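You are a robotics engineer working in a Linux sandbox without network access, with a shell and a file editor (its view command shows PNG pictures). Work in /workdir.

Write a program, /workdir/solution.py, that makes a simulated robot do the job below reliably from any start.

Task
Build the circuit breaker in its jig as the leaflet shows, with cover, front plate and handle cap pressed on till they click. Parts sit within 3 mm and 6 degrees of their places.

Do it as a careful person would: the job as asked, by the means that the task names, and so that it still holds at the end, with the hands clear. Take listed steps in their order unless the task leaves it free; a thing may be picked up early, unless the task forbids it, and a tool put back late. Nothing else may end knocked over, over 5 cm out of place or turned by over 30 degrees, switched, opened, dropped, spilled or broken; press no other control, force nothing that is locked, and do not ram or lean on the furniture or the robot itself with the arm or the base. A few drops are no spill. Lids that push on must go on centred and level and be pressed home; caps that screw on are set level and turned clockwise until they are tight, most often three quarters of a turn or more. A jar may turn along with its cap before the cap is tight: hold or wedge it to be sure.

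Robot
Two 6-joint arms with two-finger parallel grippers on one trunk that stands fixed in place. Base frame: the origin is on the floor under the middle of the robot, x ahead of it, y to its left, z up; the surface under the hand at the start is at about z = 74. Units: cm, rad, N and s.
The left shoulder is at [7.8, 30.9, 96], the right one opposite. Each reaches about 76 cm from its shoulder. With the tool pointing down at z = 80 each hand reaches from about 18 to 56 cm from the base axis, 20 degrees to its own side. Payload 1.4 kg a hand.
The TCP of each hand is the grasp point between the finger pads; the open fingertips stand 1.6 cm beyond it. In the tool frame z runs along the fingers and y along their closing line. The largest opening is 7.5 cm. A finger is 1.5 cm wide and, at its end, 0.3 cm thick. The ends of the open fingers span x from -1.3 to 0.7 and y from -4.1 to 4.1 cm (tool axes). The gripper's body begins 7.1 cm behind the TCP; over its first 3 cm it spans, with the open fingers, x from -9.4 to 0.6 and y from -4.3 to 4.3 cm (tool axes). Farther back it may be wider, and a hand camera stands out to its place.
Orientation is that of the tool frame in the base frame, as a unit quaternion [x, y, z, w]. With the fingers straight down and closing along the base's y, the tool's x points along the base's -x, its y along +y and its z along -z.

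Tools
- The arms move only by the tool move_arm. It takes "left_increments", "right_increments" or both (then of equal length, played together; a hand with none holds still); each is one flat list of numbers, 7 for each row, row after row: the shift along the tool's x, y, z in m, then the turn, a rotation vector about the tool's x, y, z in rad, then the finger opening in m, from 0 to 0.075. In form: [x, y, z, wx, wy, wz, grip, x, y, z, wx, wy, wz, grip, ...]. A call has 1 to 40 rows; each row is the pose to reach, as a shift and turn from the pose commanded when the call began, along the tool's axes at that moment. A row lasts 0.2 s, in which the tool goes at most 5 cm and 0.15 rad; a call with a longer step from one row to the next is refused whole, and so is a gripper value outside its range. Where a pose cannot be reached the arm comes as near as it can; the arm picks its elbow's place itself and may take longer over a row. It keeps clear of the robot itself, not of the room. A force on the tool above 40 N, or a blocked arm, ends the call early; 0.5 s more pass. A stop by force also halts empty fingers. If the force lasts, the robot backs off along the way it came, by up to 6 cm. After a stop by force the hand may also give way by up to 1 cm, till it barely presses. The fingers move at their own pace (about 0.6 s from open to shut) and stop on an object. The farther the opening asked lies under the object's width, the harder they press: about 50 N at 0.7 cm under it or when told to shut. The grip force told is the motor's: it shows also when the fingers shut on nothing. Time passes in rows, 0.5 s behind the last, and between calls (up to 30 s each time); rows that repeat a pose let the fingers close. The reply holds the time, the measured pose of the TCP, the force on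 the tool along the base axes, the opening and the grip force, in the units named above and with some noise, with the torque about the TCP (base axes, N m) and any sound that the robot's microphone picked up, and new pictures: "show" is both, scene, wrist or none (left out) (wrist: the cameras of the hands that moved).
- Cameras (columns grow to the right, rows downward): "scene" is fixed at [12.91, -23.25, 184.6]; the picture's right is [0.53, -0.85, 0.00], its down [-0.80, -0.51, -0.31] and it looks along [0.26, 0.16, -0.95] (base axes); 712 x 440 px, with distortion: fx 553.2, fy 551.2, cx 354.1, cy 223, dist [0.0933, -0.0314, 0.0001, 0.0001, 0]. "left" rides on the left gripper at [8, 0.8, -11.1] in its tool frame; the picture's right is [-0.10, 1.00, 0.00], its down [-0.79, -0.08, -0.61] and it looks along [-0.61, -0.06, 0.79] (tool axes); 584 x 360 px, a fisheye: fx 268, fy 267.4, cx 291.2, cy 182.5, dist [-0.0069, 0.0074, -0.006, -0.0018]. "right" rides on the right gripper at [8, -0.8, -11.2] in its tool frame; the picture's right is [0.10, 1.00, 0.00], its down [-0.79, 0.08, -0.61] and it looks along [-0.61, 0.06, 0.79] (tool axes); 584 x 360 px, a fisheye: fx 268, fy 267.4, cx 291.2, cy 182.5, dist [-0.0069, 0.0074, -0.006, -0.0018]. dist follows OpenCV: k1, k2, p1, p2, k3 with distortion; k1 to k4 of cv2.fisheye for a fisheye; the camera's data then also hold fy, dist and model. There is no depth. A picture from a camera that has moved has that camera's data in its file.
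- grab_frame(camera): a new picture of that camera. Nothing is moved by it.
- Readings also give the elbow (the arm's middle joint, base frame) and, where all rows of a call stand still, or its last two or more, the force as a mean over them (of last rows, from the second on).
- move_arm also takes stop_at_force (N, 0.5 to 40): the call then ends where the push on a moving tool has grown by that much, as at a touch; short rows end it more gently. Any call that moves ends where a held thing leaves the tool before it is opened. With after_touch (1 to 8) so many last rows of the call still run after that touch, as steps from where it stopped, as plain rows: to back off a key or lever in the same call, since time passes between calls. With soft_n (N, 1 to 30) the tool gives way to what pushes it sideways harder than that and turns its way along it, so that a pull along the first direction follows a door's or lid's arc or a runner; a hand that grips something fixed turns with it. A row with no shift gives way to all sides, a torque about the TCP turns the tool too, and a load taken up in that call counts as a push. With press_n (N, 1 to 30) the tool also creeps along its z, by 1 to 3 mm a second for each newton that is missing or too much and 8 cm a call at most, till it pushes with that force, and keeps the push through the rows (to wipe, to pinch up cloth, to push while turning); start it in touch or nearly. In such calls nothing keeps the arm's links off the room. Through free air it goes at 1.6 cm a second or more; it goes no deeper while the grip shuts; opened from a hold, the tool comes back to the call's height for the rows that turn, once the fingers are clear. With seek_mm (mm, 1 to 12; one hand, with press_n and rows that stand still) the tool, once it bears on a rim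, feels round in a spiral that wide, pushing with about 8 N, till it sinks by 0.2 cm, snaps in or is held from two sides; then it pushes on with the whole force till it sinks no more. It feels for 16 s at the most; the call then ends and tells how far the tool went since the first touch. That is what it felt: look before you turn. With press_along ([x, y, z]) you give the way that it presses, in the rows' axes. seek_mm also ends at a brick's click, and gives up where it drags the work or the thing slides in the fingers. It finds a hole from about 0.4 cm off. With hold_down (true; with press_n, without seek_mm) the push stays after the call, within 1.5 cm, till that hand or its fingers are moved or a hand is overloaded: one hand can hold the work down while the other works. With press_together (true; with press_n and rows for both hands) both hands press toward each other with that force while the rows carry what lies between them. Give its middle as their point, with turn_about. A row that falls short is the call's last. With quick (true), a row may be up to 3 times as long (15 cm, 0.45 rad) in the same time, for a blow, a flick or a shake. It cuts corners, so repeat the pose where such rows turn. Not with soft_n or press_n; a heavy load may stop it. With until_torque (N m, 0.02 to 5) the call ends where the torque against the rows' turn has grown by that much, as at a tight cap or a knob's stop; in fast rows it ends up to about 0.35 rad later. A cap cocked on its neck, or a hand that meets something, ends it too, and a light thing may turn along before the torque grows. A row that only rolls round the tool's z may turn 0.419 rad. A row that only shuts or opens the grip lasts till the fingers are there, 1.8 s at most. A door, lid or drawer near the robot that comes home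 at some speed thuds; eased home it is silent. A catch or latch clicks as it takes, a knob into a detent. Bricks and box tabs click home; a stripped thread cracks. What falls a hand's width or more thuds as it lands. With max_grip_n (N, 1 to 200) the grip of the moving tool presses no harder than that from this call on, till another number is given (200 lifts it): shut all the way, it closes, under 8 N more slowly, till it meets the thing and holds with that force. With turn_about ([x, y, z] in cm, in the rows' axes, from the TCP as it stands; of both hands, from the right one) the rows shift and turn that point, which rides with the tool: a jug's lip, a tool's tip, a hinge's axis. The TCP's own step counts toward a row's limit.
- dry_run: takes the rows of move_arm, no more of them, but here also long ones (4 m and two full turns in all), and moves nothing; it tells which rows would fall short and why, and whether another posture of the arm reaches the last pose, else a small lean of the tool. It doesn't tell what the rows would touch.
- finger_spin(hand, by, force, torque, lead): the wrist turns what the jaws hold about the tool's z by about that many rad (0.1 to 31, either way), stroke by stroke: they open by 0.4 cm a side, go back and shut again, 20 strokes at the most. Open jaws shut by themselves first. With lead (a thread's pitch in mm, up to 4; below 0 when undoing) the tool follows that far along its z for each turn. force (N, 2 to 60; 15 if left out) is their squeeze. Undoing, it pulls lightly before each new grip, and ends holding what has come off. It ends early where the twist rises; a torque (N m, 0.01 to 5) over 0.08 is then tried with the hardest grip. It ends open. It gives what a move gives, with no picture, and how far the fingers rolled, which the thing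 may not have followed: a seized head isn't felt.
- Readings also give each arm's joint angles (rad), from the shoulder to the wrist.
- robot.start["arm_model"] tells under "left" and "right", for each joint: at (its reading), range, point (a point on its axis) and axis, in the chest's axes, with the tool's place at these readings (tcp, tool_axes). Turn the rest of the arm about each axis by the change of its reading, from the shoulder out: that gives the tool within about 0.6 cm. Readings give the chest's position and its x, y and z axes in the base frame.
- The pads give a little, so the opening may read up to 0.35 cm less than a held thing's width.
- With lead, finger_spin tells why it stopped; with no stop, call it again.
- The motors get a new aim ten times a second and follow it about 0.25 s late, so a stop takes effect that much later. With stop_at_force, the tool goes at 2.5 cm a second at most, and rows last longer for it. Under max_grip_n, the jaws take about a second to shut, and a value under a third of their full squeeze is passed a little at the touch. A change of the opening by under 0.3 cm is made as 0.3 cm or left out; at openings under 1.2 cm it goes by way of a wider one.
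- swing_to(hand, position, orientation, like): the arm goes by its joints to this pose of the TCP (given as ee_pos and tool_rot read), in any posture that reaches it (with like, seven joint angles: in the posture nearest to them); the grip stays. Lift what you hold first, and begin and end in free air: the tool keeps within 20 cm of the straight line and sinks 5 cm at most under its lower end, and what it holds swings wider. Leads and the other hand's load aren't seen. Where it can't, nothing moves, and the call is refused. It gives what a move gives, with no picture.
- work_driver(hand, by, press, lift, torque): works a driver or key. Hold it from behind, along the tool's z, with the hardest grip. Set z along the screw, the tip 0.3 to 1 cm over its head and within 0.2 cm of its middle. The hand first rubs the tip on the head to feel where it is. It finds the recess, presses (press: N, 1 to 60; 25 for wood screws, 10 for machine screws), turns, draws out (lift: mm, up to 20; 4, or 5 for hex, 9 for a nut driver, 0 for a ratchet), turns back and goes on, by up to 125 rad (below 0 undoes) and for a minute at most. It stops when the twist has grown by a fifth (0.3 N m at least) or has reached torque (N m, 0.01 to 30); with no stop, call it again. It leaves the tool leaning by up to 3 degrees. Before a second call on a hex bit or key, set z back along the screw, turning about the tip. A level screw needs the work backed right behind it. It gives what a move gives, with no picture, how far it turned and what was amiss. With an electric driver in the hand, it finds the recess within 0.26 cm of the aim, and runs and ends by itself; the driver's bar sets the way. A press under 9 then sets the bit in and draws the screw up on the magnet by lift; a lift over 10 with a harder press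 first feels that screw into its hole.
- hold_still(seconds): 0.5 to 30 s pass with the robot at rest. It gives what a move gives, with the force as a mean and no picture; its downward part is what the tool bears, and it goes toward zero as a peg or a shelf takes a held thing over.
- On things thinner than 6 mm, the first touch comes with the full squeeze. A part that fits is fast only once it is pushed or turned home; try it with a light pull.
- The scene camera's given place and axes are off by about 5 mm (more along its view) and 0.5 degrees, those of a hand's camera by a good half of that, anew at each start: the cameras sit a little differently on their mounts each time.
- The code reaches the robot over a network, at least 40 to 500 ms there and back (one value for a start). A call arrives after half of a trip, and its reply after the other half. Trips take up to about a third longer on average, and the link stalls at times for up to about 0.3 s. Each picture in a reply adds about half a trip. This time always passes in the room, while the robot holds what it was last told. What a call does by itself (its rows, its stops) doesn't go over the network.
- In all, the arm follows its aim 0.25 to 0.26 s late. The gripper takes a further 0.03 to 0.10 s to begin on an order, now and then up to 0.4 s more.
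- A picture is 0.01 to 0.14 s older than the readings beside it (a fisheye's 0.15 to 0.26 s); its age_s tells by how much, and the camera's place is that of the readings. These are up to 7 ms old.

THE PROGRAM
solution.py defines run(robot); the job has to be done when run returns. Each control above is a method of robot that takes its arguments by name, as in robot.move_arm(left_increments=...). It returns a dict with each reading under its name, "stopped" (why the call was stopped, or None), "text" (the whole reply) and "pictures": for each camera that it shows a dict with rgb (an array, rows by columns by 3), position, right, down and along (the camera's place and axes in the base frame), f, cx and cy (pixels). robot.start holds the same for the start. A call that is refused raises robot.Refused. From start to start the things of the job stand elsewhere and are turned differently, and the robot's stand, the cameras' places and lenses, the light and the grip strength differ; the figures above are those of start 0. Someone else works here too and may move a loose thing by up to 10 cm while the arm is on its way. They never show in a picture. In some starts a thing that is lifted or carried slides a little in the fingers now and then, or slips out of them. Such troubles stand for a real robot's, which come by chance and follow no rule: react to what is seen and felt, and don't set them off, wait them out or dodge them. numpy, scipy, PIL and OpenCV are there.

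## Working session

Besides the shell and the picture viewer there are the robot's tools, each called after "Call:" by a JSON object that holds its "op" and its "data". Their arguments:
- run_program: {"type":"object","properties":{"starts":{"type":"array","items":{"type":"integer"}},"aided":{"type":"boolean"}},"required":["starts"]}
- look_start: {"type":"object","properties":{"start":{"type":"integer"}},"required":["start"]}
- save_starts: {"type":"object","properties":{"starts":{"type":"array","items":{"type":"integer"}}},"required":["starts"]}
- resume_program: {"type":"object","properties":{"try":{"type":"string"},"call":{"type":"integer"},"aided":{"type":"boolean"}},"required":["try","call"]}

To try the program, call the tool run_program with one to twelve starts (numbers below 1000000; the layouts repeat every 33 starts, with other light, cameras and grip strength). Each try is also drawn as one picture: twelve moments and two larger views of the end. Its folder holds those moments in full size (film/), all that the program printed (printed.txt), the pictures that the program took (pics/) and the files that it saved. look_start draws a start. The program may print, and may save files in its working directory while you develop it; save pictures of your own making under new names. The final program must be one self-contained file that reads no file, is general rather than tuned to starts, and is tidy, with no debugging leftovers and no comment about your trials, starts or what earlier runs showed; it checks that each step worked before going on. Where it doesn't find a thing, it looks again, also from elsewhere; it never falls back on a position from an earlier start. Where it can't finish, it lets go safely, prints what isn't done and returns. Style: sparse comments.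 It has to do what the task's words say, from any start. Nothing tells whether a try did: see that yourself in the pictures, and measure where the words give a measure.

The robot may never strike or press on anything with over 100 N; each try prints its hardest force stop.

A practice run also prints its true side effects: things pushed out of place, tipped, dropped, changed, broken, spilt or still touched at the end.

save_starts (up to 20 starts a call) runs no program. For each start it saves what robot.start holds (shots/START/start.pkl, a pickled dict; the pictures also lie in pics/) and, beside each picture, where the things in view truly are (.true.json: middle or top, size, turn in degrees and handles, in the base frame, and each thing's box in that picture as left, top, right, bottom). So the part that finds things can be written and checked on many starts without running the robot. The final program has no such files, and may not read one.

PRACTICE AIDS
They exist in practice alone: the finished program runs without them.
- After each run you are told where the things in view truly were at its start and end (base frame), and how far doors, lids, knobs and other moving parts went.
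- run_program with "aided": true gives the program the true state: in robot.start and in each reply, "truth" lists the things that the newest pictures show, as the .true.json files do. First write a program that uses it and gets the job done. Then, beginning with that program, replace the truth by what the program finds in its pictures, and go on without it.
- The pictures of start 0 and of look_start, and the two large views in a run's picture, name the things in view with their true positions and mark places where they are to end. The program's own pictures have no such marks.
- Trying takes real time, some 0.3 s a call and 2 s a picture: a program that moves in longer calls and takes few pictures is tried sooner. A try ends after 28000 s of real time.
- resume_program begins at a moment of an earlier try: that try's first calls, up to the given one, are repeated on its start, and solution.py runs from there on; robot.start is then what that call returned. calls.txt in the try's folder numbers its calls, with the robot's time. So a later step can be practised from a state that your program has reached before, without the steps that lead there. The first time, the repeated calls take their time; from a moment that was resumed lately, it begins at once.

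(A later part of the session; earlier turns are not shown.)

```bash
cd /workdir && ./build.sh devlog.py && ls && wc -l src/*.py && ls resume.txt 2>/dev/null; cat build.sh
```

```text
an1.py
ba.py
brief.py
build.sh
cal37.pkl
crops.py
dev.py
devlog.py
e1.py
ed.py
fake.py
fit2.py
fit3.py
fit4.py
fit5.py
fit6.py
fit7.py
fit_finger.pkl
fitfinger.py
fitpart.py
fk2.py
fkfit.py
fuse1.py
fuse2.py
geo.py
jigm.py
old
only.py
p1.py
p2.py
p3.py
partm.py
pics
py
redo.py
runs
shots
shrink.py
sight.pkl
slam0.py
solution.py
src
src_016
src_017
src_018
src_020
src_021
src_023
src_025
src_026
start0
stat_end.py
stat_sight.py
stats1.py
stock
stress.py
swell.pkl
t1.py
t10.py
t11.py
t12.py
t13.py
t14.py
t15.py
t16.py
t17.py
t18.py
t19.py
t2.py
t20.py
t21.py
t22.py
t23.py
t24.py
t25.py
t26.py
t27.py
t28.pkl
t28.py
t29.pkl
t29.py
t3.py
t30.pkl
t30.py
t31.py
t31.txt
t4.py
t40.py
t41.py
t42.py
t43.py
t44.py
t45.py
t46.py
t47.py
t48.py
t49.py
t5.py
t6.py
t7.py
t8.py
t9.py
tones.py
v
x1.py
x2.py
x3.py
x4.py
x5.py
xlib.py
   110 src/a_base.py
   124 src/b_shape.py
   157 src/c_parts.py
   197 src/d_view.py
    80 src/e_chain.py
   188 src/f_arm.py
    82 src/g_relief.py
   177 src/h_world.py
   316 src/i_find.py
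   339 src/j_plan.py
   450 src/k_close.py
   396 src/l_work.py
  2616 total
#!/bin/bash
cd /workdir; cat src/*.py "$@" > solution.py
```

```bash
cd /workdir && cat src/l_work.py
```

```text
# ---------------------------------------------------------------- taking and putting down

def stand_off(world, plan):
    arm, tool, relief = plan.arm, plan.thing.place @ plan.grasp, world.relief()
    arm.grip = plan.opening
    top = shifted(tool, EZ * (relief.headroom(arm, tool) + 0.7))
    for back in (3, 1.5, 0):
        way = np.array([shifted(top, -tool[:3, 2] * s) for s in np.linspace(0, back, 4)])
        if arm.room(way).min() > 0 and relief.air(arm, way).min() > 0.5:
            break
    return way[-1]


def grab(world, plan):
    arm, thing = plan.arm, plan.thing
    tool, high = thing.place @ plan.grasp, np.inf
    for allowed in (0.3, 0.35, 0.5, 0.6):
        arm.stroke(tool, world.relief().headroom(arm, tool))
        off = untwist(inv(tool) @ arm.tool)
        say('   at', off[:3], np.degrees(off[3:]), arm.force)
        before, high = high, arm.tool[2, 3] - tool[2, 3]
        down = high < max(0.7, before - 0.25) and norm(arm.learn(0.7, 0.7)) < allowed
        if down or high > max(0.7, before - 0.25):
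            break
    if not down:
        raise Trouble('the fingers do not get down round the %s' % thing.kind.name, thing.middle)
    if plan.grasps is PINCHES:
        arm.lower(shifted(tool, -EZ), 1)
    arm.set_grip(0)
    say('   grip %.2f of %.2f' % (arm.opening, plan.width))
    if not max(plan.width - 0.4, plan.width / 3) < arm.opening < plan.span + 0.3:
        arm.release(plan.opening)
        raise Trouble('the fingers missed the %s' % thing.kind.name, thing.middle)
    world.things.remove(thing)
    for other in filter(is_stray, world.things):
        other.astray |= norm(other.middle - thing.middle) < 8
    arm.held = Held(world, arm, thing, inv(plan.shut @ twist(untwist(inv(tool) @ arm.tool) * (1, 0, 1, 0, 1, 0))))


def fetch(world, plan, wary):
    arm, thing = plan.arm, plan.thing
    near = stand_off(world, plan)
    world.travel(arm, shifted(near, EZ * 2), plan.opening)
    arm.rehearse(near)
    if is_stray(thing):
        return grab(world, plan)
    view = arm.picture()
    confirm(world, view, thing)
    signs = cap_signs(world, view, thing) if thing.kind is CAP else [0]
    if signs[0] < max(signs) - 0.4:
        thing.sure = False
        raise Trouble('the handle cap lies another way round')
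    if wary and intruder(world, view, (thing.place @ plan.grasp)[:3, 3], 7, thing):
        raise Trouble('something stands next to the %s' % thing.kind.name, thing.middle)
    grab(world, plan)


def hand_over(world, plan):
    """Each hand comes in from its own side; the one that gives keeps still till the other has hold."""
    giver, onward, taker = plan.arm, plan.onward, plan.onward.arm
    offered, away = plan.goal @ inv(giver.held.place), EY * 8 * np.sign(giver.chain.base[1])
    waiting = shifted(plan.goal @ onward.grasp, EZ * 6 - away)
    world.travel(giver, shifted(offered, away))
    world.drive(taker, waiting, onward.opening)
    giver.slide(offered)
    onward.thing = Thing(BARRIER, giver.tool @ giver.held.place)
    world.things.append(onward.thing)
    try:
        near = stand_off(world, onward)
        taker.slide(near)
        taker.rehearse(near)
        grab(world, onward)
    except Trouble as trouble:
        world.things.remove(onward.thing)
        taker.slide(shifted(taker.tool, EZ * 3))
        taker.slide(waiting)
        raise Trouble(str(trouble))
    giver.release(giver.opening + 1.6)
    giver.slide(giver.tool @ pose(EZ * -5), 1.5)
    giver.slide(shifted(giver.tool, away))


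def let_go(world, arm, place, host=None):
    """Opens the fingers as wide as there is room for and takes the hand up. Gives the part and the pose that it was let go at."""
    held, relief = arm.held, world.relief()
    arm.relax()
    tool = arm.tool
    least = np.clip(relief.gap(tool, held.width + 0.4), 0.05, 0.35) - 0.05
    spreads = list(itertools.takewhile(lambda s: relief.gap(tool, held.width + s + 0.4) > least, np.arange(0.3, 2, 0.2)))
    thing = Thing(held.kind, place, host, True)
    thing.home = True if not host or held.kind.clicks and arm.clicked else None
    world.things.append(thing)
    arm.release(held.width + max(spreads + [0.6]))
    arm.slide(shifted(arm.tool, EZ * (world.relief().headroom(arm, arm.tool) + 1)), 1.2)
    return thing, tool


def put_down(world, arm, goal, wary):
    held, kind = arm.held, arm.held.kind
    tool = goal @ inv(held.place)
    near = shifted(tool, EZ * (world.relief().headroom(arm, tool) + 2.5))
    world.travel(arm, shifted(near, EZ * 2))
    arm.rehearse(near)
    view = arm.picture()
    held.slid(world, view)
    middle = apply(goal, kind.shape.centre)
    if wary and intruder(world, view, middle, kind.shape.radius + 3):
        raise Trouble('the spot for the %s is not free' % kind.name, middle)
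    tool = goal @ inv(held.place)
    if arm.room(tool) < -0.1 or world.relief().gap(tool, held.width) < -0.3:
        tool = shifted(near, -EZ * (apply(near @ held.place, kind.shape.points)[:, 2].min() - TABLE))
    arm.stroke(shifted(tool, -EZ * 0.6), near[2, 3] - tool[2, 3] - 1)
    say('   down', (arm.tool @ held.place - goal)[:3, 3], arm.force)
    if arm.tool[2, 3] > tool[2, 3] + (1.6 if kind is BARRIER else 0.7):
        raise Trouble('the spot for the %s is not free' % kind.name, middle)
    thing, _ = let_go(world, arm, flattened(kind, arm.tool @ held.place))
    thing.astray = kind is BARRIER


def set_aside(world, arm):
    """Puts what the hand holds on a free spot of the table."""
    kind, relief = arm.held.kind, world.relief()
    rest = kind.rests[rest_of(kind, arm.tool @ arm.held.place)]
    goals = np.array([shifted(turn(EZ, a), spot) @ pose(-apply(rest, kind.shape.centre) * (1, 1, 0)) @ rest
                      for spot in free_spots(world, kind, relief) for a in range(0, 360, 15)])
    tools = goals @ inv(arm.held.place)
    cost = strain(arm, tools, 4) + np.linalg.norm(tools[:, :3, 3] - arm.tool[:3, 3], axis=1) / 30 + DICE.random(len(tools))
    put_down(world, arm, goals[np.argmin(cost + 9 * np.maximum(0.2 - relief.gap(tools, arm.opening + 1.5), 0))], False)


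# ---------------------------------------------------------------- fitting a part in

class Doubt:
    """How far a part may truly be from where it is believed to be, narrowed down by where it comes to rest."""

    SPOTS = np.array(list(itertools.product(np.arange(-0.48, 0.5, 0.04), repeat=2)))

    def __init__(self, sight, vague):
        self.errors = (DICE.standard_t(4, (3000, 3)) * 0.05 + DICE.standard_t(3, (3000, 1)) * 0.1 * sight) * vague
        self.short, self.weights = 0.4 * DICE.random(3000) ** 4, np.ones(3000)

    def passing(self, xy, play, blur):
        off = np.abs(xy[..., None, :] + self.errors[:, :2])
        return 0.9 / (1 + np.exp(np.minimum((off - play) / blur, 30))).prod(-1)

    def aim(self, gates):
        return self.SPOTS[np.argmax(self.passing(self.SPOTS, gates[:, 1:].min(0), 0.03) @ self.weights)]

    def through(self, rest, gates, lowest, highest):
        """Takes in where the part came to rest; gives the chance that it has passed these guides."""
        z, free, held_up = rest[2] + self.errors[:, 2], 1, 0.003
        for level, *play in gates:
            passes = self.passing(rest[:2], play, 0.02)
            held_up, free = held_up + free * (1 - passes) * np.exp(-0.5 * ((z - level) / 0.1) ** 2), free * passes
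        down = free * np.exp(-0.5 * ((z - np.clip(z, lowest, highest + self.short)) / 0.1) ** 2)
        self.weights, chance = self.weights * (held_up + down), self.weights @ down
        return chance / self.weights.sum()


def peck(arm, seat, top, levels):
    """Lowers the held part over its seat from level to level, till it is held up. Gives where it has got to."""
    levels = np.hstack([levels[0]] + [np.linspace(a, b, int((a - b) / 1.2) + 2)[1:] for a, b in zip(levels, levels[1:])])
    for k, z in enumerate(levels):
        tool = shifted(seat @ inv(arm.held.place), EZ * z)
        if k:
            arm.lower(tool, levels[k - 1] - z)
        else:
            arm.stroke(tool, top - z)
            arm.learn(0.3)
        off = untwist(inv(seat) @ arm.tool @ arm.held.place)
        say('   peck', off[:3], np.degrees(off[3:]), '%.2f' % z, arm.force, arm.clicked)
        if off[2] > z + 0.5:
            break
    return off[:3]


def feel_in(world, plan):
    """Brings the held part down into its seat, a little aside each time that it comes to rest on a rim."""
    arm, held, kind, relief = plan.arm, plan.arm.held, plan.thing.kind, world.relief()
    seat, doubt, arm.clicked = world.jig.place @ plan.goal, None, False
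    tool = seat @ inv(held.place)
    top = max(relief.headroom(arm, tool), kind.gates[0, 0] + 0.6)
    edge_on = kind is BARRIER or abs(tool[0, :3] @ held.sight) > 0.74
    world.travel(arm, shifted(tool, EZ * (top + 2.3)))
    arm.rehearse(shifted(tool, EZ * (top + 0.3)))

    def hover():
        arm.slide(shifted(arm.tool, EZ * (max(top + 1.5, 5.5) - (arm.tool @ held.place - seat)[2, 3])), 1.5)

    for attempt in range(24):
        moved = not doubt
        if kind is BARRIER:
            hover()
        if attempt % 3 == 1 or not doubt:
            view = arm.picture()
            seen = find_seat(world, view, kind, plan.goal)
            seat = seat @ twist(untwist(inv(seat) @ seen) / 2) if doubt else seen
            moved |= held.slid(world, view)
        if edge_on and moved and kind is not BARRIER:
            hover()
        if edge_on and moved or kind is BARRIER:
            side = side_view(world, arm, plan.goal)
            moved |= bool(side) and measure_held(world, arm, side, plan.goal, seat, 0 if moved else 0.2)
        if moved:
            tool = world.jig.place @ plan.goal @ inv(held.place)
            doubt = Doubt(held.deep * held.sight @ held.place[:3, :3], held.vague)
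            drop = max(0.1 - relief.holding(tool, held.width), 0)
            if drop > max(kind.drop + 0.3, kind.gates[-1, 0] / 2) or arm.room(tool) < -0.1:
                raise Trouble('the %s sits badly in the fingers' % kind.name)
            top = max(relief.headroom(arm, tool), kind.gates[0, 0] + 0.6)
            floor = drop - 0.3 if drop > 0.3 else -0.9
            gates = kind.gates[kind.gates[:, 0] > min(floor + 0.25, kind.gates[0, 0] - 0.01)]
        aim = doubt.aim(gates)
        rest = peck(arm, seat @ pose((*aim, 0)), top, sorted({max(z - 0.9, floor) for z in (*gates[:, 0], 0)}, reverse=True))
        chance = doubt.through(rest + (*aim, 0), gates, -9 if drop else 0, max(drop, 0.3 * kind.clicks))
        say('   aim', aim, 'through %.2f drop %.2f' % (chance, drop))
        if chance > max(0.9 - 0.1 * attempt, 0.5) or arm.clicked and kind.clicks:
            return
    raise Trouble('the %s does not go in' % kind.name)


def push(world, arm, tool, width, forces):
    """Presses with the fingertips on the top of a part, over where they held it."""
    opening, back = arm.grip, arm.tool
    arm.set_grip(width - 1.1)
    arm.stroke(shifted(tool, -EZ * (world.relief().gap(tool, arm.grip) + 0.4)), 2.4)
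    arm.press(apply(arm.tool, (0.1, 0, 1.6)), forces)
    arm.slide(back, 1.2)
    arm.set_grip(opening)


def take_back(world, plan, thing, place, grasp):
    """Takes hold again of a part that lies askew in its seat."""
    again = copy.copy(plan)
    again.thing, again.opening, again.grasp, again.shut = thing, plan.arm.grip, grasp, grasp
    seat, thing.local = thing.local, place
    try:
        grab(world, again)
    finally:
        thing.local = seat


def settle(world, plan, thing, tool, fussy):
    """Sees to it that a part which was let go at that pose is home."""
    arm, kind, back, opening = plan.arm, thing.kind, plan.arm.tool, plan.arm.grip
    for pushes in range(3):
        home, place = sits(world, arm, thing)
        if home and not kind.clicks:
            thing.local = place
            return
        say('   DOES NOT SIT')
        off = np.full(6, 9) if place is None else np.abs(untwist(inv(thing.local) @ place))
        if (off > (1.2, 1.2, 3, 0.3, 0.3, 0.3)).any():
            raise Trouble('the %s is not in its place' % kind.name)
        if norm(arm.tool - back) > 1:
            world.travel(arm, shifted(back, EZ * 2), opening)
            arm.slide(back)
        if pushes == 2 or off[:2].max() > 0.5:
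            break
        push(world, arm, tool, plan.width, FIRM if kind.clicks else (8,))
        if kind.clicks and arm.clicked:
            return
    if fussy:
        take_back(world, plan, thing, place, inv(thing.place) @ tool)
        raise Trouble('the %s does not sit right' % kind.name)
    world.doubts.append('the %s may not be home' % kind.name)


def insert(world, plan, fussy):
    arm, held, kind, seat = plan.arm, plan.arm.held, plan.thing.kind, world.jig.place @ plan.goal
    try:
        feel_in(world, plan)
    except Trouble:
        if not arm.held and norm((arm.tool @ held.place - seat)[:2, 3]) < 4:
            world.things.append(Thing(kind, plan.goal, world.jig, True))
            world.things[-1].home = None
        raise
    if kind.clicks and not arm.clicked:
        arm.press(apply(arm.tool @ held.place, kind.shape.centre), FIRM)
        if not arm.clicked and norm((arm.tool @ held.place - seat)[:3, 3]) > 0.8:
            raise Trouble('the %s does not click' % kind.name)
    say('   end', untwist(inv(seat) @ arm.tool @ held.place)[:3])
    thing, tool = let_go(world, arm, plan.goal, world.jig)
    if not thing.home:
        settle(world, plan, thing, tool, fussy)
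        thing.home = True


def empty_hands(world):
    for arm in world.arms:
        if arm.held:
            set_aside(world, arm)


def next_move(world, kind, seat):
    things = [t for t in world.all(kind) if t.host is not world.jig]
    if not things:
        look_everywhere(world, kind)
        raise Trouble('no %s is to be seen' % kind.name)
    for thing in things:
        if thing.astray:
            examine_stray(world, thing)
        if not thing.sure:
            examine(world, thing)
    return plan_move(world, things, seat)


def carry_out(world, plan, troubles):
    """Does what is left to do of a plan."""
    if not any(arm.held for arm in world.arms):
        fetch(world, plan, troubles < 2)
    if plan.onward and plan.arm.held:
        hand_over(world, plan)
    plan = plan.onward or plan
    if plan.drop is None:
        put_down(world, plan.arm, plan.goal, troubles < 2)
    else:
        insert(world, plan, troubles < 6)
        if plan.thing.kind in ORDER[:ORDER.index(COVER)]:
            check_neighbours(world, plan.arm)


def put_right(world):
    """Looks after the parts in the jig that may not be home, and takes out one that is not. Gives that move."""
    for thing in [t for t in world.things if t.home is None]:
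        recheck(world, thing)
    for thing in [t for t in world.things if not t.home]:
        plan = relay(world, thing, rest=rest_of(thing.kind, thing.place))
        if np.isinf(plan.cost):
            raise Trouble('the %s lies askew in the jig, out of reach of the fingers' % thing.kind.name)
        thing.home = None
        return plan


def advance(world):
    """Brings the next part to its seat, by way of other spots on the table where need be."""
    troubles, spot, plan, left, kind = 0, None, None, len(open_steps(world)), open_steps(world)[0][0]
    for _ in range(18):
        try:
            if spot is not None:
                look_again(world, spot, kind)
                spot = None
            mark(world, troubles)
            if not any(arm.held and arm.held.kind is BARRIER and arm.held.troubles < 2 for arm in world.arms):
                plan = None
                empty_hands(world)
                world.solve(1)
                plan = put_right(world)
                if not plan and len(open_steps(world)) < left:
                    return
                plan = plan or next_move(world, *open_steps(world)[0])
            say(plan.thing.kind.name, (plan.onward or plan).goal[:3, 3], describe(world, plan))
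            carry_out(world, plan, troubles)
        except Trouble as trouble:
            say('TROUBLE', trouble)
            troubles, spot = troubles + 1, trouble.spot
            if troubles > 8:
                raise
            if plan:
                plan.shun()
            for arm in world.arms:
                if arm.held:
                    arm.held.troubles += 1
    raise Trouble('a part cannot be brought to its place')


def clear_away(world):
    for _ in range(4):
        try:
            empty_hands(world)
            for arm in world.arms:
                world.park(arm)
            return
        except Trouble as trouble:
            print('While clearing away:', trouble)


def open_steps(world):
    return [(kind, seat) for kind in ORDER for seat in kind.seats if not world.all(JIG) or not world.occupant(kind, seat)]


def run(robot):
    world = World(robot)
    try:
        take_stock(world)
        while open_steps(world):
            advance(world)
    except Trouble as trouble:
        print('Stopped: %s. Not fitted: %s.' % (trouble, ', '.join(kind.name for kind, _ in open_steps(world))))
    clear_away(world)
    if world.doubts:
        print('Not sure: %s.' % '; '.join(world.doubts))
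    elif not open_steps(world):
        print('The circuit breaker is built.')
```

```bash
cd /workdir && cat src/k_close.py
```

```text
# ---------------------------------------------------------------- close looks

def line_of_sight(view, fit):
    sight = apply(fit.place, fit.focus) - view.place[:3, 3]
    return sight / norm(sight)


def levelled(view, fit, thing, doubt=0.04):
    """How far to move a fit along its line of sight towards the thing's height: a part's size tells its distance poorly."""
    focus, sight = apply(fit.place, fit.focus), line_of_sight(view, fit)
    back = norm(focus - view.place[:3, 3]) * swell(thing.kind, sight)
    rise = apply(thing.place, fit.focus)[2] - focus[2] - back * sight[2]
    return sight * (back + rise * sight[2] / (sight[2] ** 2 + doubt + (tilt(view.tool @ DOWN) / 45) ** 2))


def sight(world, view, thing, place, reach):
    """The thing near that place, as a close picture shows it: (score, fit)."""
    shape, hidden = thing.kind.shape, world.scene(view, [thing])
    middle = pose(apply(place, shape.centre))
    poses = [middle @ turn(EZ, a) @ inv(middle) @ place for a in (0, -10, 10, -20, 20)[:1 if thing.kind is RACK else 5]]
    likeness, guess = search(view, shape, poses, reach, hidden)[0]
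    fit = Fit(view, [(shape, place)] + hidden, (2, 2, 0.25, 0.004, 0.004, 0.3), (6, 4, 3, 2, 2, 2), guess=guess)
    say('   sight %.2f+%.2f' % (likeness, fit.score), (fit.place - place)[:3, 3], '%.1f' % heading(fit.place @ inv(place)))
    return likeness + fit.score, fit


def confirm(world, view, thing):
    """Corrects the place of a part, and the calibration for this posture, from a close picture. A barrier goes by its slot."""
    thing = thing.host or thing
    fallen = tilt(thing.place) > 5 and thing.kind is not CAP
    if thing.kind is not JIG:
        score, fit = sight(world, view, thing, thing.place, 0.5 if thing.kind is RACK else 1.5)
        if score < (0.7 if fallen or thing.kind in (TOGGLE, RACK) else 1.0):
            raise Trouble('the %s is not where it was' % thing.kind.name, thing.middle)
        place = shifted(fit.place, levelled(view, fit, thing))
        world.move(thing, shifted(place, EZ * (thing.place - place)[2, 3]))
        if fit.score < 0.6 or fallen:
            return
        world.sightings.append(Sighting(view, thing, fit))
    fit = Fit(view, world.case(view), (0.6, 0.6, 0.4, 0.008, 0.008, 0.02), (8, 6, 4, 3, 2, 2))
    if fit.score > 0.65 and fit.seen > 150:
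        world.sightings.append(Sighting(view, world.jig, fit))
    before, place = view.tool, thing.place
    world.solve()
    view.arm.locate(view)
    say('   solved', (view.tool - before)[:3, 3], (thing.place - place)[:3, 3])


def intruder(world, view, point, radius, own=None):
    """Whether something that is not known stands near a point."""
    spots = [spot for spot in blobs(world, [view], 3.5) if norm((spot - point)[:2]) < radius]
    return any(not own or cv2.pointPolygonTest(footprint(own), tuple(spot[:2]), True) < -1 for spot in spots)


def lettering(view, kind, place):
    """How well the top of a part matches its label, read upright."""
    text, width = kind.label
    ink = cv2.putText(np.zeros((120, 300), np.uint8), text, (20, 90), cv2.FONT_HERSHEY_SIMPLEX, 3, 255, 13)
    x, y, w, h = cv2.boundingRect(ink)
    ink = cv2.resize(ink[y:y + h, x:x + w], (int(width / 0.04), 15), interpolation=cv2.INTER_AREA)
    ink = cv2.GaussianBlur(np.pad(ink, 3).astype(np.float32), (0, 0), 1.2)
    x, y = np.meshgrid(np.arange(0.6, -0.61, -0.04), np.arange(1, -1.01, -0.04), indexing='ij')
    top = np.stack([x, y, 0 * x + kind.shape.hi[2]], -1)
    seen = view.sample(view.pixels(apply(place, top)).reshape(*x.shape, 2))[..., 0]
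    return np.abs(cv2.matchTemplate(seen, ink, cv2.TM_CCOEFF_NORMED)).max()


def ridge(profile):
    return profile - np.maximum(np.minimum.accumulate(profile), np.minimum.accumulate(profile[::-1])[::-1])


def cap_signs(world, view, thing):
    """How much a picture speaks for each way round of the cap: its top has a white line, its foot the socket."""
    x, y = np.meshgrid(np.linspace(-0.5, 0.5, 21), np.linspace(-0.75, 0.75, 11), indexing='ij')
    eye, signs = view.place[:3, 3], np.zeros(4)
    for k, place in enumerate(thing.place @ CAP.twins):
        points = apply(place, np.c_[x.ravel(), y.ravel(), np.full(x.size, CAP.shape.hi[2])])
        far = np.linalg.norm(points - eye, axis=1)
        rays = (points - eye) / far[:, None]
        facing = -rays.mean(0) @ place[:3, 2]
        if facing > 0.3 and (cast(world.scene(view, [thing]), eye, rays)[0] < far).mean() < 0.1:
            red, green, _ = np.moveaxis(view.sample(view.pixels(points).reshape(*x.shape, 2)), -1, 0)
            pale, middle = green[:, 1:-1].mean(1) / (red[:, 1:-1].mean(1) + 1), red[7:14].mean(0)
            hollow = 1 - middle[4:7].mean() / (min(middle[:2].mean(), middle[-2:].mean()) + 1)
            if ridge(pale).max() > 0.15:
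                signs[k] += 2.5
            elif hollow > 0.11:
                signs[k - 2] += min(7 * hollow, 2.5)
            elif facing > 0.45:
                signs[[k, k - 2]] -= 0.5
    return signs


def spine_step(world, view, thing, place):
    """How much a picture speaks for a barrier lying that way round: the step of its spine shows as a thin line."""
    x, z = np.meshgrid(np.arange(-2.56, -1.3, 0.04), np.arange(0.5, 5.2, 0.2))
    eye = view.place[:3, 3]
    ahead = apply(inv(place), eye) - (-1.96, 0, 2.8)
    points = apply(place, np.stack([x, 0 * x + 0.14 * np.sign(ahead[1]), z], -1)).reshape(-1, 3)
    far, uv = np.linalg.norm(points - eye, axis=1), view.pixels(points)
    clear = view.inside(uv) & (cast(world.scene(view, [thing]), eye, (points - eye) / far[:, None])[0] > far)
    rows = clear.reshape(x.shape).all(1)
    if rows.sum() < 6 or ahead[0] < 0.2 * norm(ahead) or abs(ahead[1]) < 0.3 * norm(ahead):
        return 0
    light = np.median(np.log(view.sample(uv.reshape(*x.shape, 2)).sum(2)[rows] + 30), 0)
    return np.clip(max(ridge(light)[6:-8].max(), ridge(-light)[6:-8].max()) / 0.04 - 1, -0.5, 1.5)


def top_edge(view, place):
    """How thick the top of a standing barrier shows at its one end, in the middle and at its other end."""
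    x, y = np.meshgrid(np.linspace(-2.6, 2.6, 53), np.linspace(-0.46, 0.46, 47), indexing='ij')
    light = view.sample(view.pixels(apply(place, np.stack([x, y, 0 * x + 5.6], -1))).reshape(*x.shape, 2))[..., ::2].sum(2)
    slopes = [np.gradient(zone.mean(0)) for zone in (light[:5], light[12:-12], light[-5:])]
    return np.array([(slope[23:].argmin() + 23 - slope[:23].argmax()) * 0.02 for slope in slopes])


def flattened(kind, place):
    """The nearest place in which the part rests on the table."""
    rest = kind.rests[rest_of(kind, place)]
    level = turn(EZ, heading(place @ inv(rest))) @ rest
    return shifted(level, (apply(place, kind.balance) - apply(level, kind.balance)) * (1, 1, 0) + EZ * TABLE)


def find_spine(world, views, thing):
    """The place of a stray barrier, with its spine where the pictures show it."""
    facing, level = thing.place[:3, 1], max(thing.place @ BARRIER.twins, key=lambda t: t[2, 2])
    places = [free_fit(world, [view], BARRIER, level, (0.4, 0.4, 0.2, 0.03, 0.03, 0.03), [thing]).place for view in views]
    evidence = np.sum([[spine_step(world, view, thing, way) for way in place @ BARRIER.twins] for view, place in zip(views, places)], 0)
    say('   spine', evidence)
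    if level[2, 2] > 0.8:
        thick = np.median([top_edge(view, place) for view, place in zip(views, places)], 0) - 0.3
        evidence = np.maximum(evidence, 0) / 2 + thick @ np.array([(20, 6, -6, 0), (-14, 14, -14, 0), (-6, 6, 20, 0)]) - (2, 3, 2, 0)
        say('   top', thick, evidence)
    place = level @ BARRIER.twins[evidence.argmax()]
    return max(place, place @ CAPSIZE, key=lambda t: t[:3, 1] @ facing + 2 * t[2, 2])


def examine_stray(world, thing):
    """Finds anew, from near by, how a part lies that may have fallen or be propped on something."""
    kind, middle, views = thing.kind, thing.middle, []
    for arm, bearing in itertools.product(world.nearest_arms(middle), (0, 45, -45, 90, -90, 130, -130)):
        if len(views) < 5:
            views += clearest(world, world.look(arm, middle, 17, 0, 20, bearing), middle, 2, [thing])
    world.things.remove(thing)
    relief, options = world.relief(world.all(RACK) + world.all(BARRIER)), []
    for fit in sorted(stray_fits(world, views, kind, np.r_[middle[:2], TABLE], 5), key=lambda f: -f.score * f.seen):
        flat = flattened(kind, fit.place)
        place = flat if kind is not BARRIER and np.abs(apply(flat - fit.place, kind.shape.points)[:, 2]).max() < 0.5 else fit.place
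        if len(options) < 6 and plausible(world, relief, kind, place) and not any(alike(kind, place, t, 0.5, 0.2) for _, t in options):
            options.append((2 * fit.score if kind is BARRIER else judge(world, Thing(kind, place), views, 0.4)[0], place))
    if kind is not BARRIER:
        options.append((judge(world, thing, views, 0.6)[0] + 0.1 if views else 1, thing.place))
    say('   astray', kind.name, *['%.2f %s %s |' % (s, apply(t, kind.shape.centre), t[2, :3]) for s, t in options])
    score, place = max(options[:1] if kind is BARRIER else options, key=lambda option: option[0], default=(0, None))
    if score < 0.8:
        raise Trouble('the %s is not where it was' % kind.name, middle)
    world.things.append(thing)
    world.move(thing, place @ CAPSIZE if kind is BARRIER and place[:3, 1] @ thing.place[:3, 1] < 0 else place)
    if kind is BARRIER:
        thing.local, thing.sure = find_spine(world, views, thing), True
    thing.astray = False


def examine(world, thing):
    """Settles which way round a part stands that looks much the same when turned."""
    kind, evidence = thing.kind, np.zeros(len(thing.kind.twins))
    for arm, bearing in itertools.product(world.nearest_arms(thing.middle), (0, 90, -90, 45, -45, 130, -130)):
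        views = world.look(arm, thing.middle, 16, 0, 25 if kind is CAP else 10, bearing)
        for view in clearest(world, views, thing.middle, kind.shape.radius, [thing]):
            if kind is TOGGLE:
                scores = np.array([sight(world, view, thing, way, 1.5)[0] for way in thing.place @ kind.twins])
                if scores.max() < 0.65:
                    raise Trouble('the %s is not where it was' % kind.name, thing.middle)
                evidence += 8 * scores
                continue
            confirm(world, view, thing)
            if kind is CAP:
                evidence += cap_signs(world, view, thing)
            else:
                evidence += [10 * lettering(view, kind, way) for way in thing.place @ kind.twins]
        say('   examine', kind.name, evidence)
        if np.diff(np.sort(evidence))[-1] > 1:
            break
    world.move(thing, thing.place @ kind.twins[evidence.argmax()])
    thing.sure = True


def look_again(world, spot, sought):
    """Forgets the loose parts round a spot that are no longer there, and finds them anew."""
    spot, views = np.r_[spot[:2], TABLE], []
    for arm, (far, lean, bearing) in itertools.product(world.nearest_arms(spot), ((30, 0, 0), (26, 10, 60), (26, 10, -60))):
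        if len(views) < 3:
            views += world.look(arm, spot, far, 0, lean, bearing)
    spots = [spot]
    for thing in [t for t in world.things if t.kind in ORDER and t.host is not world.jig and (t.kind is sought or not t.host)]:
        seeing = clearest(world, views, thing.middle, thing.kind.shape.radius, [thing])[:3]
        if seeing and norm(thing.middle - spot) < 18:
            score, fits = judge(world, thing, seeing, 1.0)
            say('   still there?', thing.kind.name, thing.middle, '%.2f' % score, np.array([fit.score for fit in fits]))
            if max(fit.score for fit in fits) < 0.4 if thing.host else score < 1.0 or norm((thing.middle - spot)[:2]) < 1:
                world.things.remove(thing)
                spots += [thing.middle] * (norm((thing.middle - spot)[:2]) > 4)
    detect_missing(world, views, spots, sought)


def look_everywhere(world, sought):
    """Looks over the whole table for what is missing, from other places each time."""
    views = [view for arm in world.arms for spot in SURVEY[arm.side]
             for view in world.look(arm, np.r_[spot + DICE.uniform(-5, 5, 2), TABLE], 28, DICE.uniform(-40, 40))]
    views += [view for arm in world.arms for view in world.look(arm, world.jig.middle, 26, 0, 15, DICE.uniform(-60, 60))]
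    detect_missing(world, views, [world.jig.middle + EX * x for x in (-5, 5)], sought)


def texture(view):
    detail = np.log(view.rgb + 15)
    detail -= cv2.GaussianBlur(detail, (0, 0), 2.5)
    return detail / np.sqrt(cv2.GaussianBlur((detail ** 2).sum(2), (0, 0), 4) + 0.002)[..., None]


class Held(Thing):
    """A part in the fingers; its place is given in the tool's frame.

    vague, deep: how much less sure that is than after a plain grip, all round and along the camera's line of sight.
    """

    def __init__(self, world, arm, thing, guess):
        super().__init__(thing.kind, guess)
        self.width, self.troubles, ahead = arm.opening, 0, apply(guess, thing.kind.shape.centre) - arm.eye[:3, 3]
        self.vague, self.deep = 1, 2.5 if thing.kind is BARRIER else 1 + (tilt(arm.tool @ DOWN) / 40) ** 2
        self.bias, self.sight = ahead * swell(thing.kind, arm.tool[:3, :3] @ ahead), ahead / norm(ahead)
        if thing.kind is not BARRIER:
            view = arm.picture()
            fit = self.fit(world, view, (0.4, 0.05, 0.3, 0.003, 0.006, 0.006), view.tool)
            self.bias = levelled(view, fit, thing, 0.35) @ view.tool[:3, :3]
            change = untwist(inv(guess) @ shifted(inv(view.tool) @ fit.place, self.bias))
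            self.local = guess @ twist(change * np.clip(fit.score / 0.3 - 1, 0, 1))
            self.remember(view, fit)
            off = untwist(self.local @ inv(guess))
            say('   held %.2f' % fit.score, off[:3], np.degrees(off[3:]), 'bias %.2f' % self.bias[2])

    def shown(self, view):
        return self.kind.shape, view.tool @ shifted(self.local, -self.bias)

    def fit(self, world, view, spread, frame, guess=None):
        return Fit(view, [self.shown(view)] + world.scene(view, [self]), spread, (8, 6, 4, 3, 2, 2), frame, guess)

    def remember(self, view, fit):
        window = np.stack(np.meshgrid(np.arange(120, 460), np.arange(60, 330)), -1)
        which = cast([self.shown(view), (hand(round(view.opening, 1)), view.tool)], view.place[:3, 3], view.rays(window))[3]
        part, fingers = (cv2.dilate(np.float32(which == k).reshape(window.shape[:2]), np.ones((n, n))) for k, n in ((0, 3), (1, 5)))
        self.mask = part * (1 - fingers)
        self.look = texture(view)[60:330, 120:460] * self.mask[..., None]
        self.score, self.sight = fit.score, line_of_sight(view, fit) @ view.tool[:3, :3]

    def still(self, view):
        """Whether the part shows on the very pixels that it did."""
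        now = texture(view)[35:355, 114:466]
        scale = (self.look ** 2).sum() * cv2.matchTemplate((now ** 2).sum(2), self.mask, cv2.TM_CCORR)
        match = cv2.matchTemplate(now, self.look, cv2.TM_CCORR) / np.sqrt(np.maximum(scale, 1e-6))
        say('   still %.2f of %.2f' % (match[24:27, 5:8].max(), match.max()))
        return match[24:27, 5:8].max() >= max(match.max(), 0.35)

    def slid(self, world, view):
        """Whether the part has slid in the fingers; if so, its place follows."""
        if self.kind is BARRIER or self.still(view):
            return False
        shape, across = self.kind.shape, np.cross(view.tool[:3, 1], EZ)
        upright = pose(view.tool[:3, 3], np.c_[across / norm(across), view.tool[:3, 1], np.cross(across / norm(across), view.tool[:3, 1])])
        fit = self.fit(world, view, (0.1, 0.03, 0.4, 0.003, 0.02, 0.006), upright)
        if fit.score < 0.75 * self.score:
            poses = [view.tool @ turn(EY, a) @ self.local for a in (0, -10, 10, -20, 20, -35, 35)]
            others = [self.fit(world, view, (1, 0.03, 1, 0.003, 0.5, 0.006), upright, guess)
                      for _, guess in search(view, shape, poses, 1.5, world.scene(view, [self]))[:3]]
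            fit = max([fit] + [other for other in others if other.score > fit.score + 0.15], key=lambda f: f.score)
        seen = shifted(inv(view.tool) @ fit.place, self.bias)
        moved = np.sqrt((np.cross(apply(seen, shape.marks) - apply(self.local, shape.marks), self.sight) ** 2).sum(1).mean())
        off = untwist(seen @ inv(self.local))
        say('   hand %.2f' % fit.score, off[:3], np.degrees(off[3:]), 'moved %.2f' % moved)
        if fit.score < 0.4 or moved < 0.1:
            return False
        self.local, self.vague = seen, 1.6
        self.remember(view, fit)
        return True


def side_viewpoint(world, arm, tool, goal):
    """From where the other hand sees a place in the jig from the side, well clear of this one."""
    other, point = world.other(arm), apply(world.jig.place @ goal, EZ * 5)
    (x, y, _), way = point - other.chain.base, -EY * np.sign(other.chain.base[1])
    across, taken = 90 * way[1] - np.degrees(np.arctan2(y, x)), cKDTree(apply(tool, HAND_POINTS))
    for far, lean, share in itertools.product((26, 31, 36, 41), (35, 25), (0.7, 0.4, 1, 0.2)):
        t = world.viewpoint(other, point, far, 0, lean, across * share)
        if t is not None and extent(t[None], other.grip, way) + extent(tool[None], arm.grip, -way) < 0:
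            if taken.query(apply(t, np.vstack([HAND_POINTS, finger_points(other.grip)])))[0].min() > 8:
                return t


def side_view(world, arm, goal):
    """The other hand's picture of a place in the jig, if it gets one."""
    other, viewpoint = world.other(arm), side_viewpoint(world, arm, arm.tool, goal)
    if viewpoint is None:
        world.park(other)
        return None
    if norm((other.tool - viewpoint)[:3, 3]) > 2:
        world.drive(other, viewpoint)
    view = other.picture()
    view.beside = [(hand(round(arm.opening, 1)), arm.tool)]
    return view


def find_square(view, place, hidden, reach, angles, cell=0.05):
    """A barrier shows as a plain square, whatever lies behind it. Gives (score, its shift and turn in its own plane)."""
    shape, eye, slack, found = BARRIER.shape, view.place[:3, 3], int(reach / cell), []
    middle = place @ pose(shape.centre)
    face = 0.14 * np.sign(apply(inv(middle), eye)[1])
    wide, high = np.rint(np.ptp(shape.points, axis=0)[::2] / cell).astype(int) + 1
    x, z = np.meshgrid(*[(np.arange(n + 2 * slack) - (n - 1) / 2 - slack) * cell for n in (wide, high)])
    sides, ends, inner = np.zeros((3, high, wide), np.float32)
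    sides[:, [0, -1]], ends[[0, -1]], inner[5:-5, 5:-5] = 1, 1, -0.06
    for angle in np.radians(angles):
        points = apply(middle @ twist(np.r_[0, face, 0, 0, angle, 0]), np.stack([x, 0 * x, z], -1))
        rays = (points - eye)[::4, ::4]
        far = np.linalg.norm(rays, axis=2)
        clear = cast(hidden, eye, (rays / far[..., None]).reshape(-1, 3))[0].reshape(far.shape) > far - 0.1
        clear = cv2.resize(cv2.erode(clear.astype(np.float32), np.ones((5, 5))), x.shape[::-1])
        if not (clear[np.hypot(x, z) < 2] > 0.5).any():
            continue
        seen = np.log(view.sample(view.pixels(points).reshape(*x.shape, 2)) + 15)
        dz, dx = (np.linalg.norm(d, axis=2) / cell for d in np.gradient(seen, axis=(0, 1)))
        unlike = np.linalg.norm(seen - np.median(seen[(np.hypot(x, z) < 2) & (clear > 0.5)], axis=0), axis=2)
        total = sum(cv2.matchTemplate(np.float32(np.tanh(m) * clear), t, cv2.TM_CCORR)
                    for m, t in ((dx / 0.8, sides), (dz / 0.8, ends), (np.maximum(unlike / 0.2 - 1, 0), inner)))
        row, col = np.unravel_index(total.argmax(), total.shape)
        length = ((sides + ends) * clear[row:row + high, col:col + wide]).sum()
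        shift = rot(EY * angle) @ (np.array([col - slack, 0, row - slack]) * cell)
        found.append((total.max(), total.max() / max(length, 100), np.r_[shift, 0, angle, 0]))
    return max(found, key=lambda f: f[0], default=(0, 0, np.zeros(6)))[1:]


def measure_held(world, arm, view, goal, seat, least):
    """Corrects the place of a part in the fingers by how the side view shows it over its seat. Gives whether it has."""
    held, middle = arm.held, pose(arm.held.kind.shape.centre)
    place, hidden = find_seat(world, view, held.kind, goal) @ inv(seat) @ arm.tool @ held.place, world.scene(view)
    if held.kind is BARRIER:
        score, change = find_square(view, place, hidden, 0.8, np.arange(-6, 6.1, 0.5))
        if score < 0.5 or np.abs(change[[0, 2, 4]] / (0.8, 0.8, 0.1)).max() > 0.9:
            change = find_square(view, place, hidden, 2.2, np.arange(-36, 37, 2), 0.1)[1]
            score, more = find_square(view, place @ middle @ twist(change) @ inv(middle), hidden, 0.3, np.arange(-2, 2.1, 0.5))
            change = untwist(twist(change) @ twist(more))
    else:
        fit = Fit(view, [(held.kind.shape, place)] + hidden, (0.4, 0.1, 0.2, 0.003, 0.02, 0.006), (8, 6, 4, 3, 2, 2))
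        score, change = fit.score - 0.1, untwist(inv(place @ middle) @ fit.place @ middle) * (1, 0, 0.5, 0, 1, 0)
    say('   side %.2f' % score, change[:3], np.degrees(change[3:]))
    if score < 0.45 or norm(change * (1, 1, 0.5, 0, 2.8, 0)) < least:
        return False
    held.local, held.deep = held.local @ middle @ twist(change) @ inv(middle), 0.6
    held.bias = held.bias + held.local[:3, :3] @ change[:3]
    return True


def barrier_sits(world, view, thing):
    seat = find_seat(world, view, BARRIER, thing.local)
    score, off = find_square(view, seat, world.scene(view, [thing]), 1.2, np.arange(-12, 12.1))
    say('   side sits %.2f' % score, off[:3], np.degrees(off[3:]))
    return score > 0.3 and norm(off[:3]) < 0.35 and abs(off[4]) < 0.1


def find_seat(world, view, kind, goal):
    """Where the picture puts a place in the jig."""
    jig, reaches, shapes = world.jig, (6, 4, 3, 2, 2, 2), world.case(view)
    frame = pose((jig.place @ goal)[:3, 3])
    fit = Fit(view, shapes, (0.3, 0.3, 0.2, 0.004, 0.004, 0.008), reaches, frame)
    for step in (0.5, 1, 1.5):
        if fit.score < 0.66 - step / 8 and fit.seen > 80:
            fit = max([fit] + [Fit(view, shapes, (0.6, 0.6, 0.3, 0.006, 0.006, 0.012), reaches, frame, shifted(jig.place, step * d))
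                               for d in (EX, -EX, EY, -EY)], key=lambda f: f.score * (f.seen > 80))
    if fit.score > 0.65 and fit.seen > 80:
        world.sightings.append(Sighting(view, jig, fit))
    place = fit.place if fit.score > 0.4 and fit.seen > 40 else jig.place
    off = untwist(inv(goal) @ inv(jig.place) @ fit.place @ goal)
    say('   jig %.2f %d' % (fit.score, fit.seen), off[:3], np.degrees(off[3:]))
    for host in world.all(kind.host):
        shapes = [(host.kind.shape, place @ host.local)] + world.scene(view, [host])
        fit = Fit(view, shapes, (0.06, 0.06, 0.002, 0.0002, 0.0002, 0.01), reaches[2:])
        off = untwist(inv(place @ host.kind.seats[0]) @ fit.place)
        say('   host %.2f %d' % (fit.score, fit.seen), off[:3], np.degrees(off[3:]))
        place = (fit.place if fit.score > 0.4 else place @ host.local) @ inv(host.kind.seats[0])
    return place @ goal


def whereabouts(world, views, thing):
    """Whether these pictures together show a part in its seat, and where in the jig, if at all. No more are taken than needed."""
    shape, middle, place, weight, pull = thing.kind.shape, pose(thing.kind.shape.centre), None, 0, 0
    play = np.diag([0.1, 0.1, 0.06, *[0.035 if thing.kind is BARRIER else 0.012] * 2, 0.03]) ** 2
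    for view in views:
        seat, hidden = find_seat(world, view, thing.kind, thing.seat), world.scene(view, [thing])
        fit = Fit(view, [(shape, seat)] + hidden, (0.3, 0.3, 0.3, 0.05, 0.05, 0.05), (8, 6, 4, 3, 2, 2))
        if fit.score < 0.45 and fit.seen > 20:
            poses = [seat @ middle @ turn(axis, a) @ inv(middle) for axis in (EX, EY, EZ) for a in (-16, -6, 6, 16)]
            fit = max([fit] + [Fit(view, [(shape, seat)] + hidden, (1, 1, 1, 0.2, 0.2, 0.2), (6, 4, 3, 2, 2, 2), guess=guess)
                               for _, guess in search(view, shape, poses, 2.5)[:3]], key=lambda f: f.score * (f.seen > 20))
        say('   sits %.2f %d' % (fit.score, fit.seen))
        if fit.score > 0.45:
            sighting, to_middle = Sighting(view, thing, fit), adjoint(inv(middle))
            sure = np.linalg.inv(to_middle @ np.linalg.inv(sighting.white.T @ sighting.white) @ to_middle.T + play / 2)
            weight, pull = weight + sure, pull + sure @ to_middle @ (untwist(inv(seat) @ view.place @ inv(sighting.back)) + sighting.pull)
            off = np.linalg.solve(weight, pull)
            misfit = off @ np.linalg.solve(np.linalg.inv(weight) + play / 2, off)
            say('   off', off[:3], np.degrees(off[3:]), 'misfit %.1f' % misfit)
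            if misfit < 12:
                return True, thing.seat @ twist(np.clip(off, -0.12, 0.12) * (1, 1, 0, 0, 0, 1))
            place = thing.seat @ middle @ twist(off) @ inv(middle)
    return place is not None and norm(off[:3]) < 0.2 and norm(off[3:]) < 0.07, place


def views_round(world, arms, thing):
    for arm, bearing in itertools.product(arms, (0, 70, -70)):
        views = world.look(arm, thing.middle, 20, 0, 20, bearing)
        yield from clearest(world, views, thing.middle + EZ * thing.kind.shape.centre[2], 1, [thing])


def sits(world, arm, thing):
    """The whereabouts of a part that this hand has let go, as seen from over it or else from farther off."""
    side = thing.kind is BARRIER and side_view(world, arm, thing.local)
    if side and barrier_sits(world, side, thing):
        return True, thing.local
    return whereabouts(world, itertools.chain([] if side else [arm.picture()], views_round(world, [arm], thing)), thing)


def recheck(world, thing):
    """Finds out whether a part is home or lies near its seat; if it is not to be seen there, it is forgotten."""
    home, place = whereabouts(world, views_round(world, world.nearest_arms(thing.middle), thing), thing)
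    if place is None:
        world.things.remove(thing)
        raise Trouble('the %s is not in its place' % thing.kind.name, thing.middle)
    thing.home, thing.local = home and not thing.kind.clicks, place


def check_neighbours(world, arm):
    """Casts doubt on the parts that were fitted before and no longer show where they should."""
    view = arm.latest
    jig = find_seat(world, view, JIG, np.eye(4))
    for thing in [t for t in world.things[:-1] if t.host is world.jig]:
        fit = Fit(view, [(thing.kind.shape, jig @ thing.local)] + world.scene(view, [thing]),
                  (0.1, 0.1, 0.03, 0.003, 0.003, 0.02), (4, 3, 2, 2))
        if fit.seen > 60 and fit.score < 0.3:
            say('   GONE?', thing.kind.name, thing.local[:3, 3], '%.2f %d' % (fit.score, fit.seen))
            thing.home = None
```

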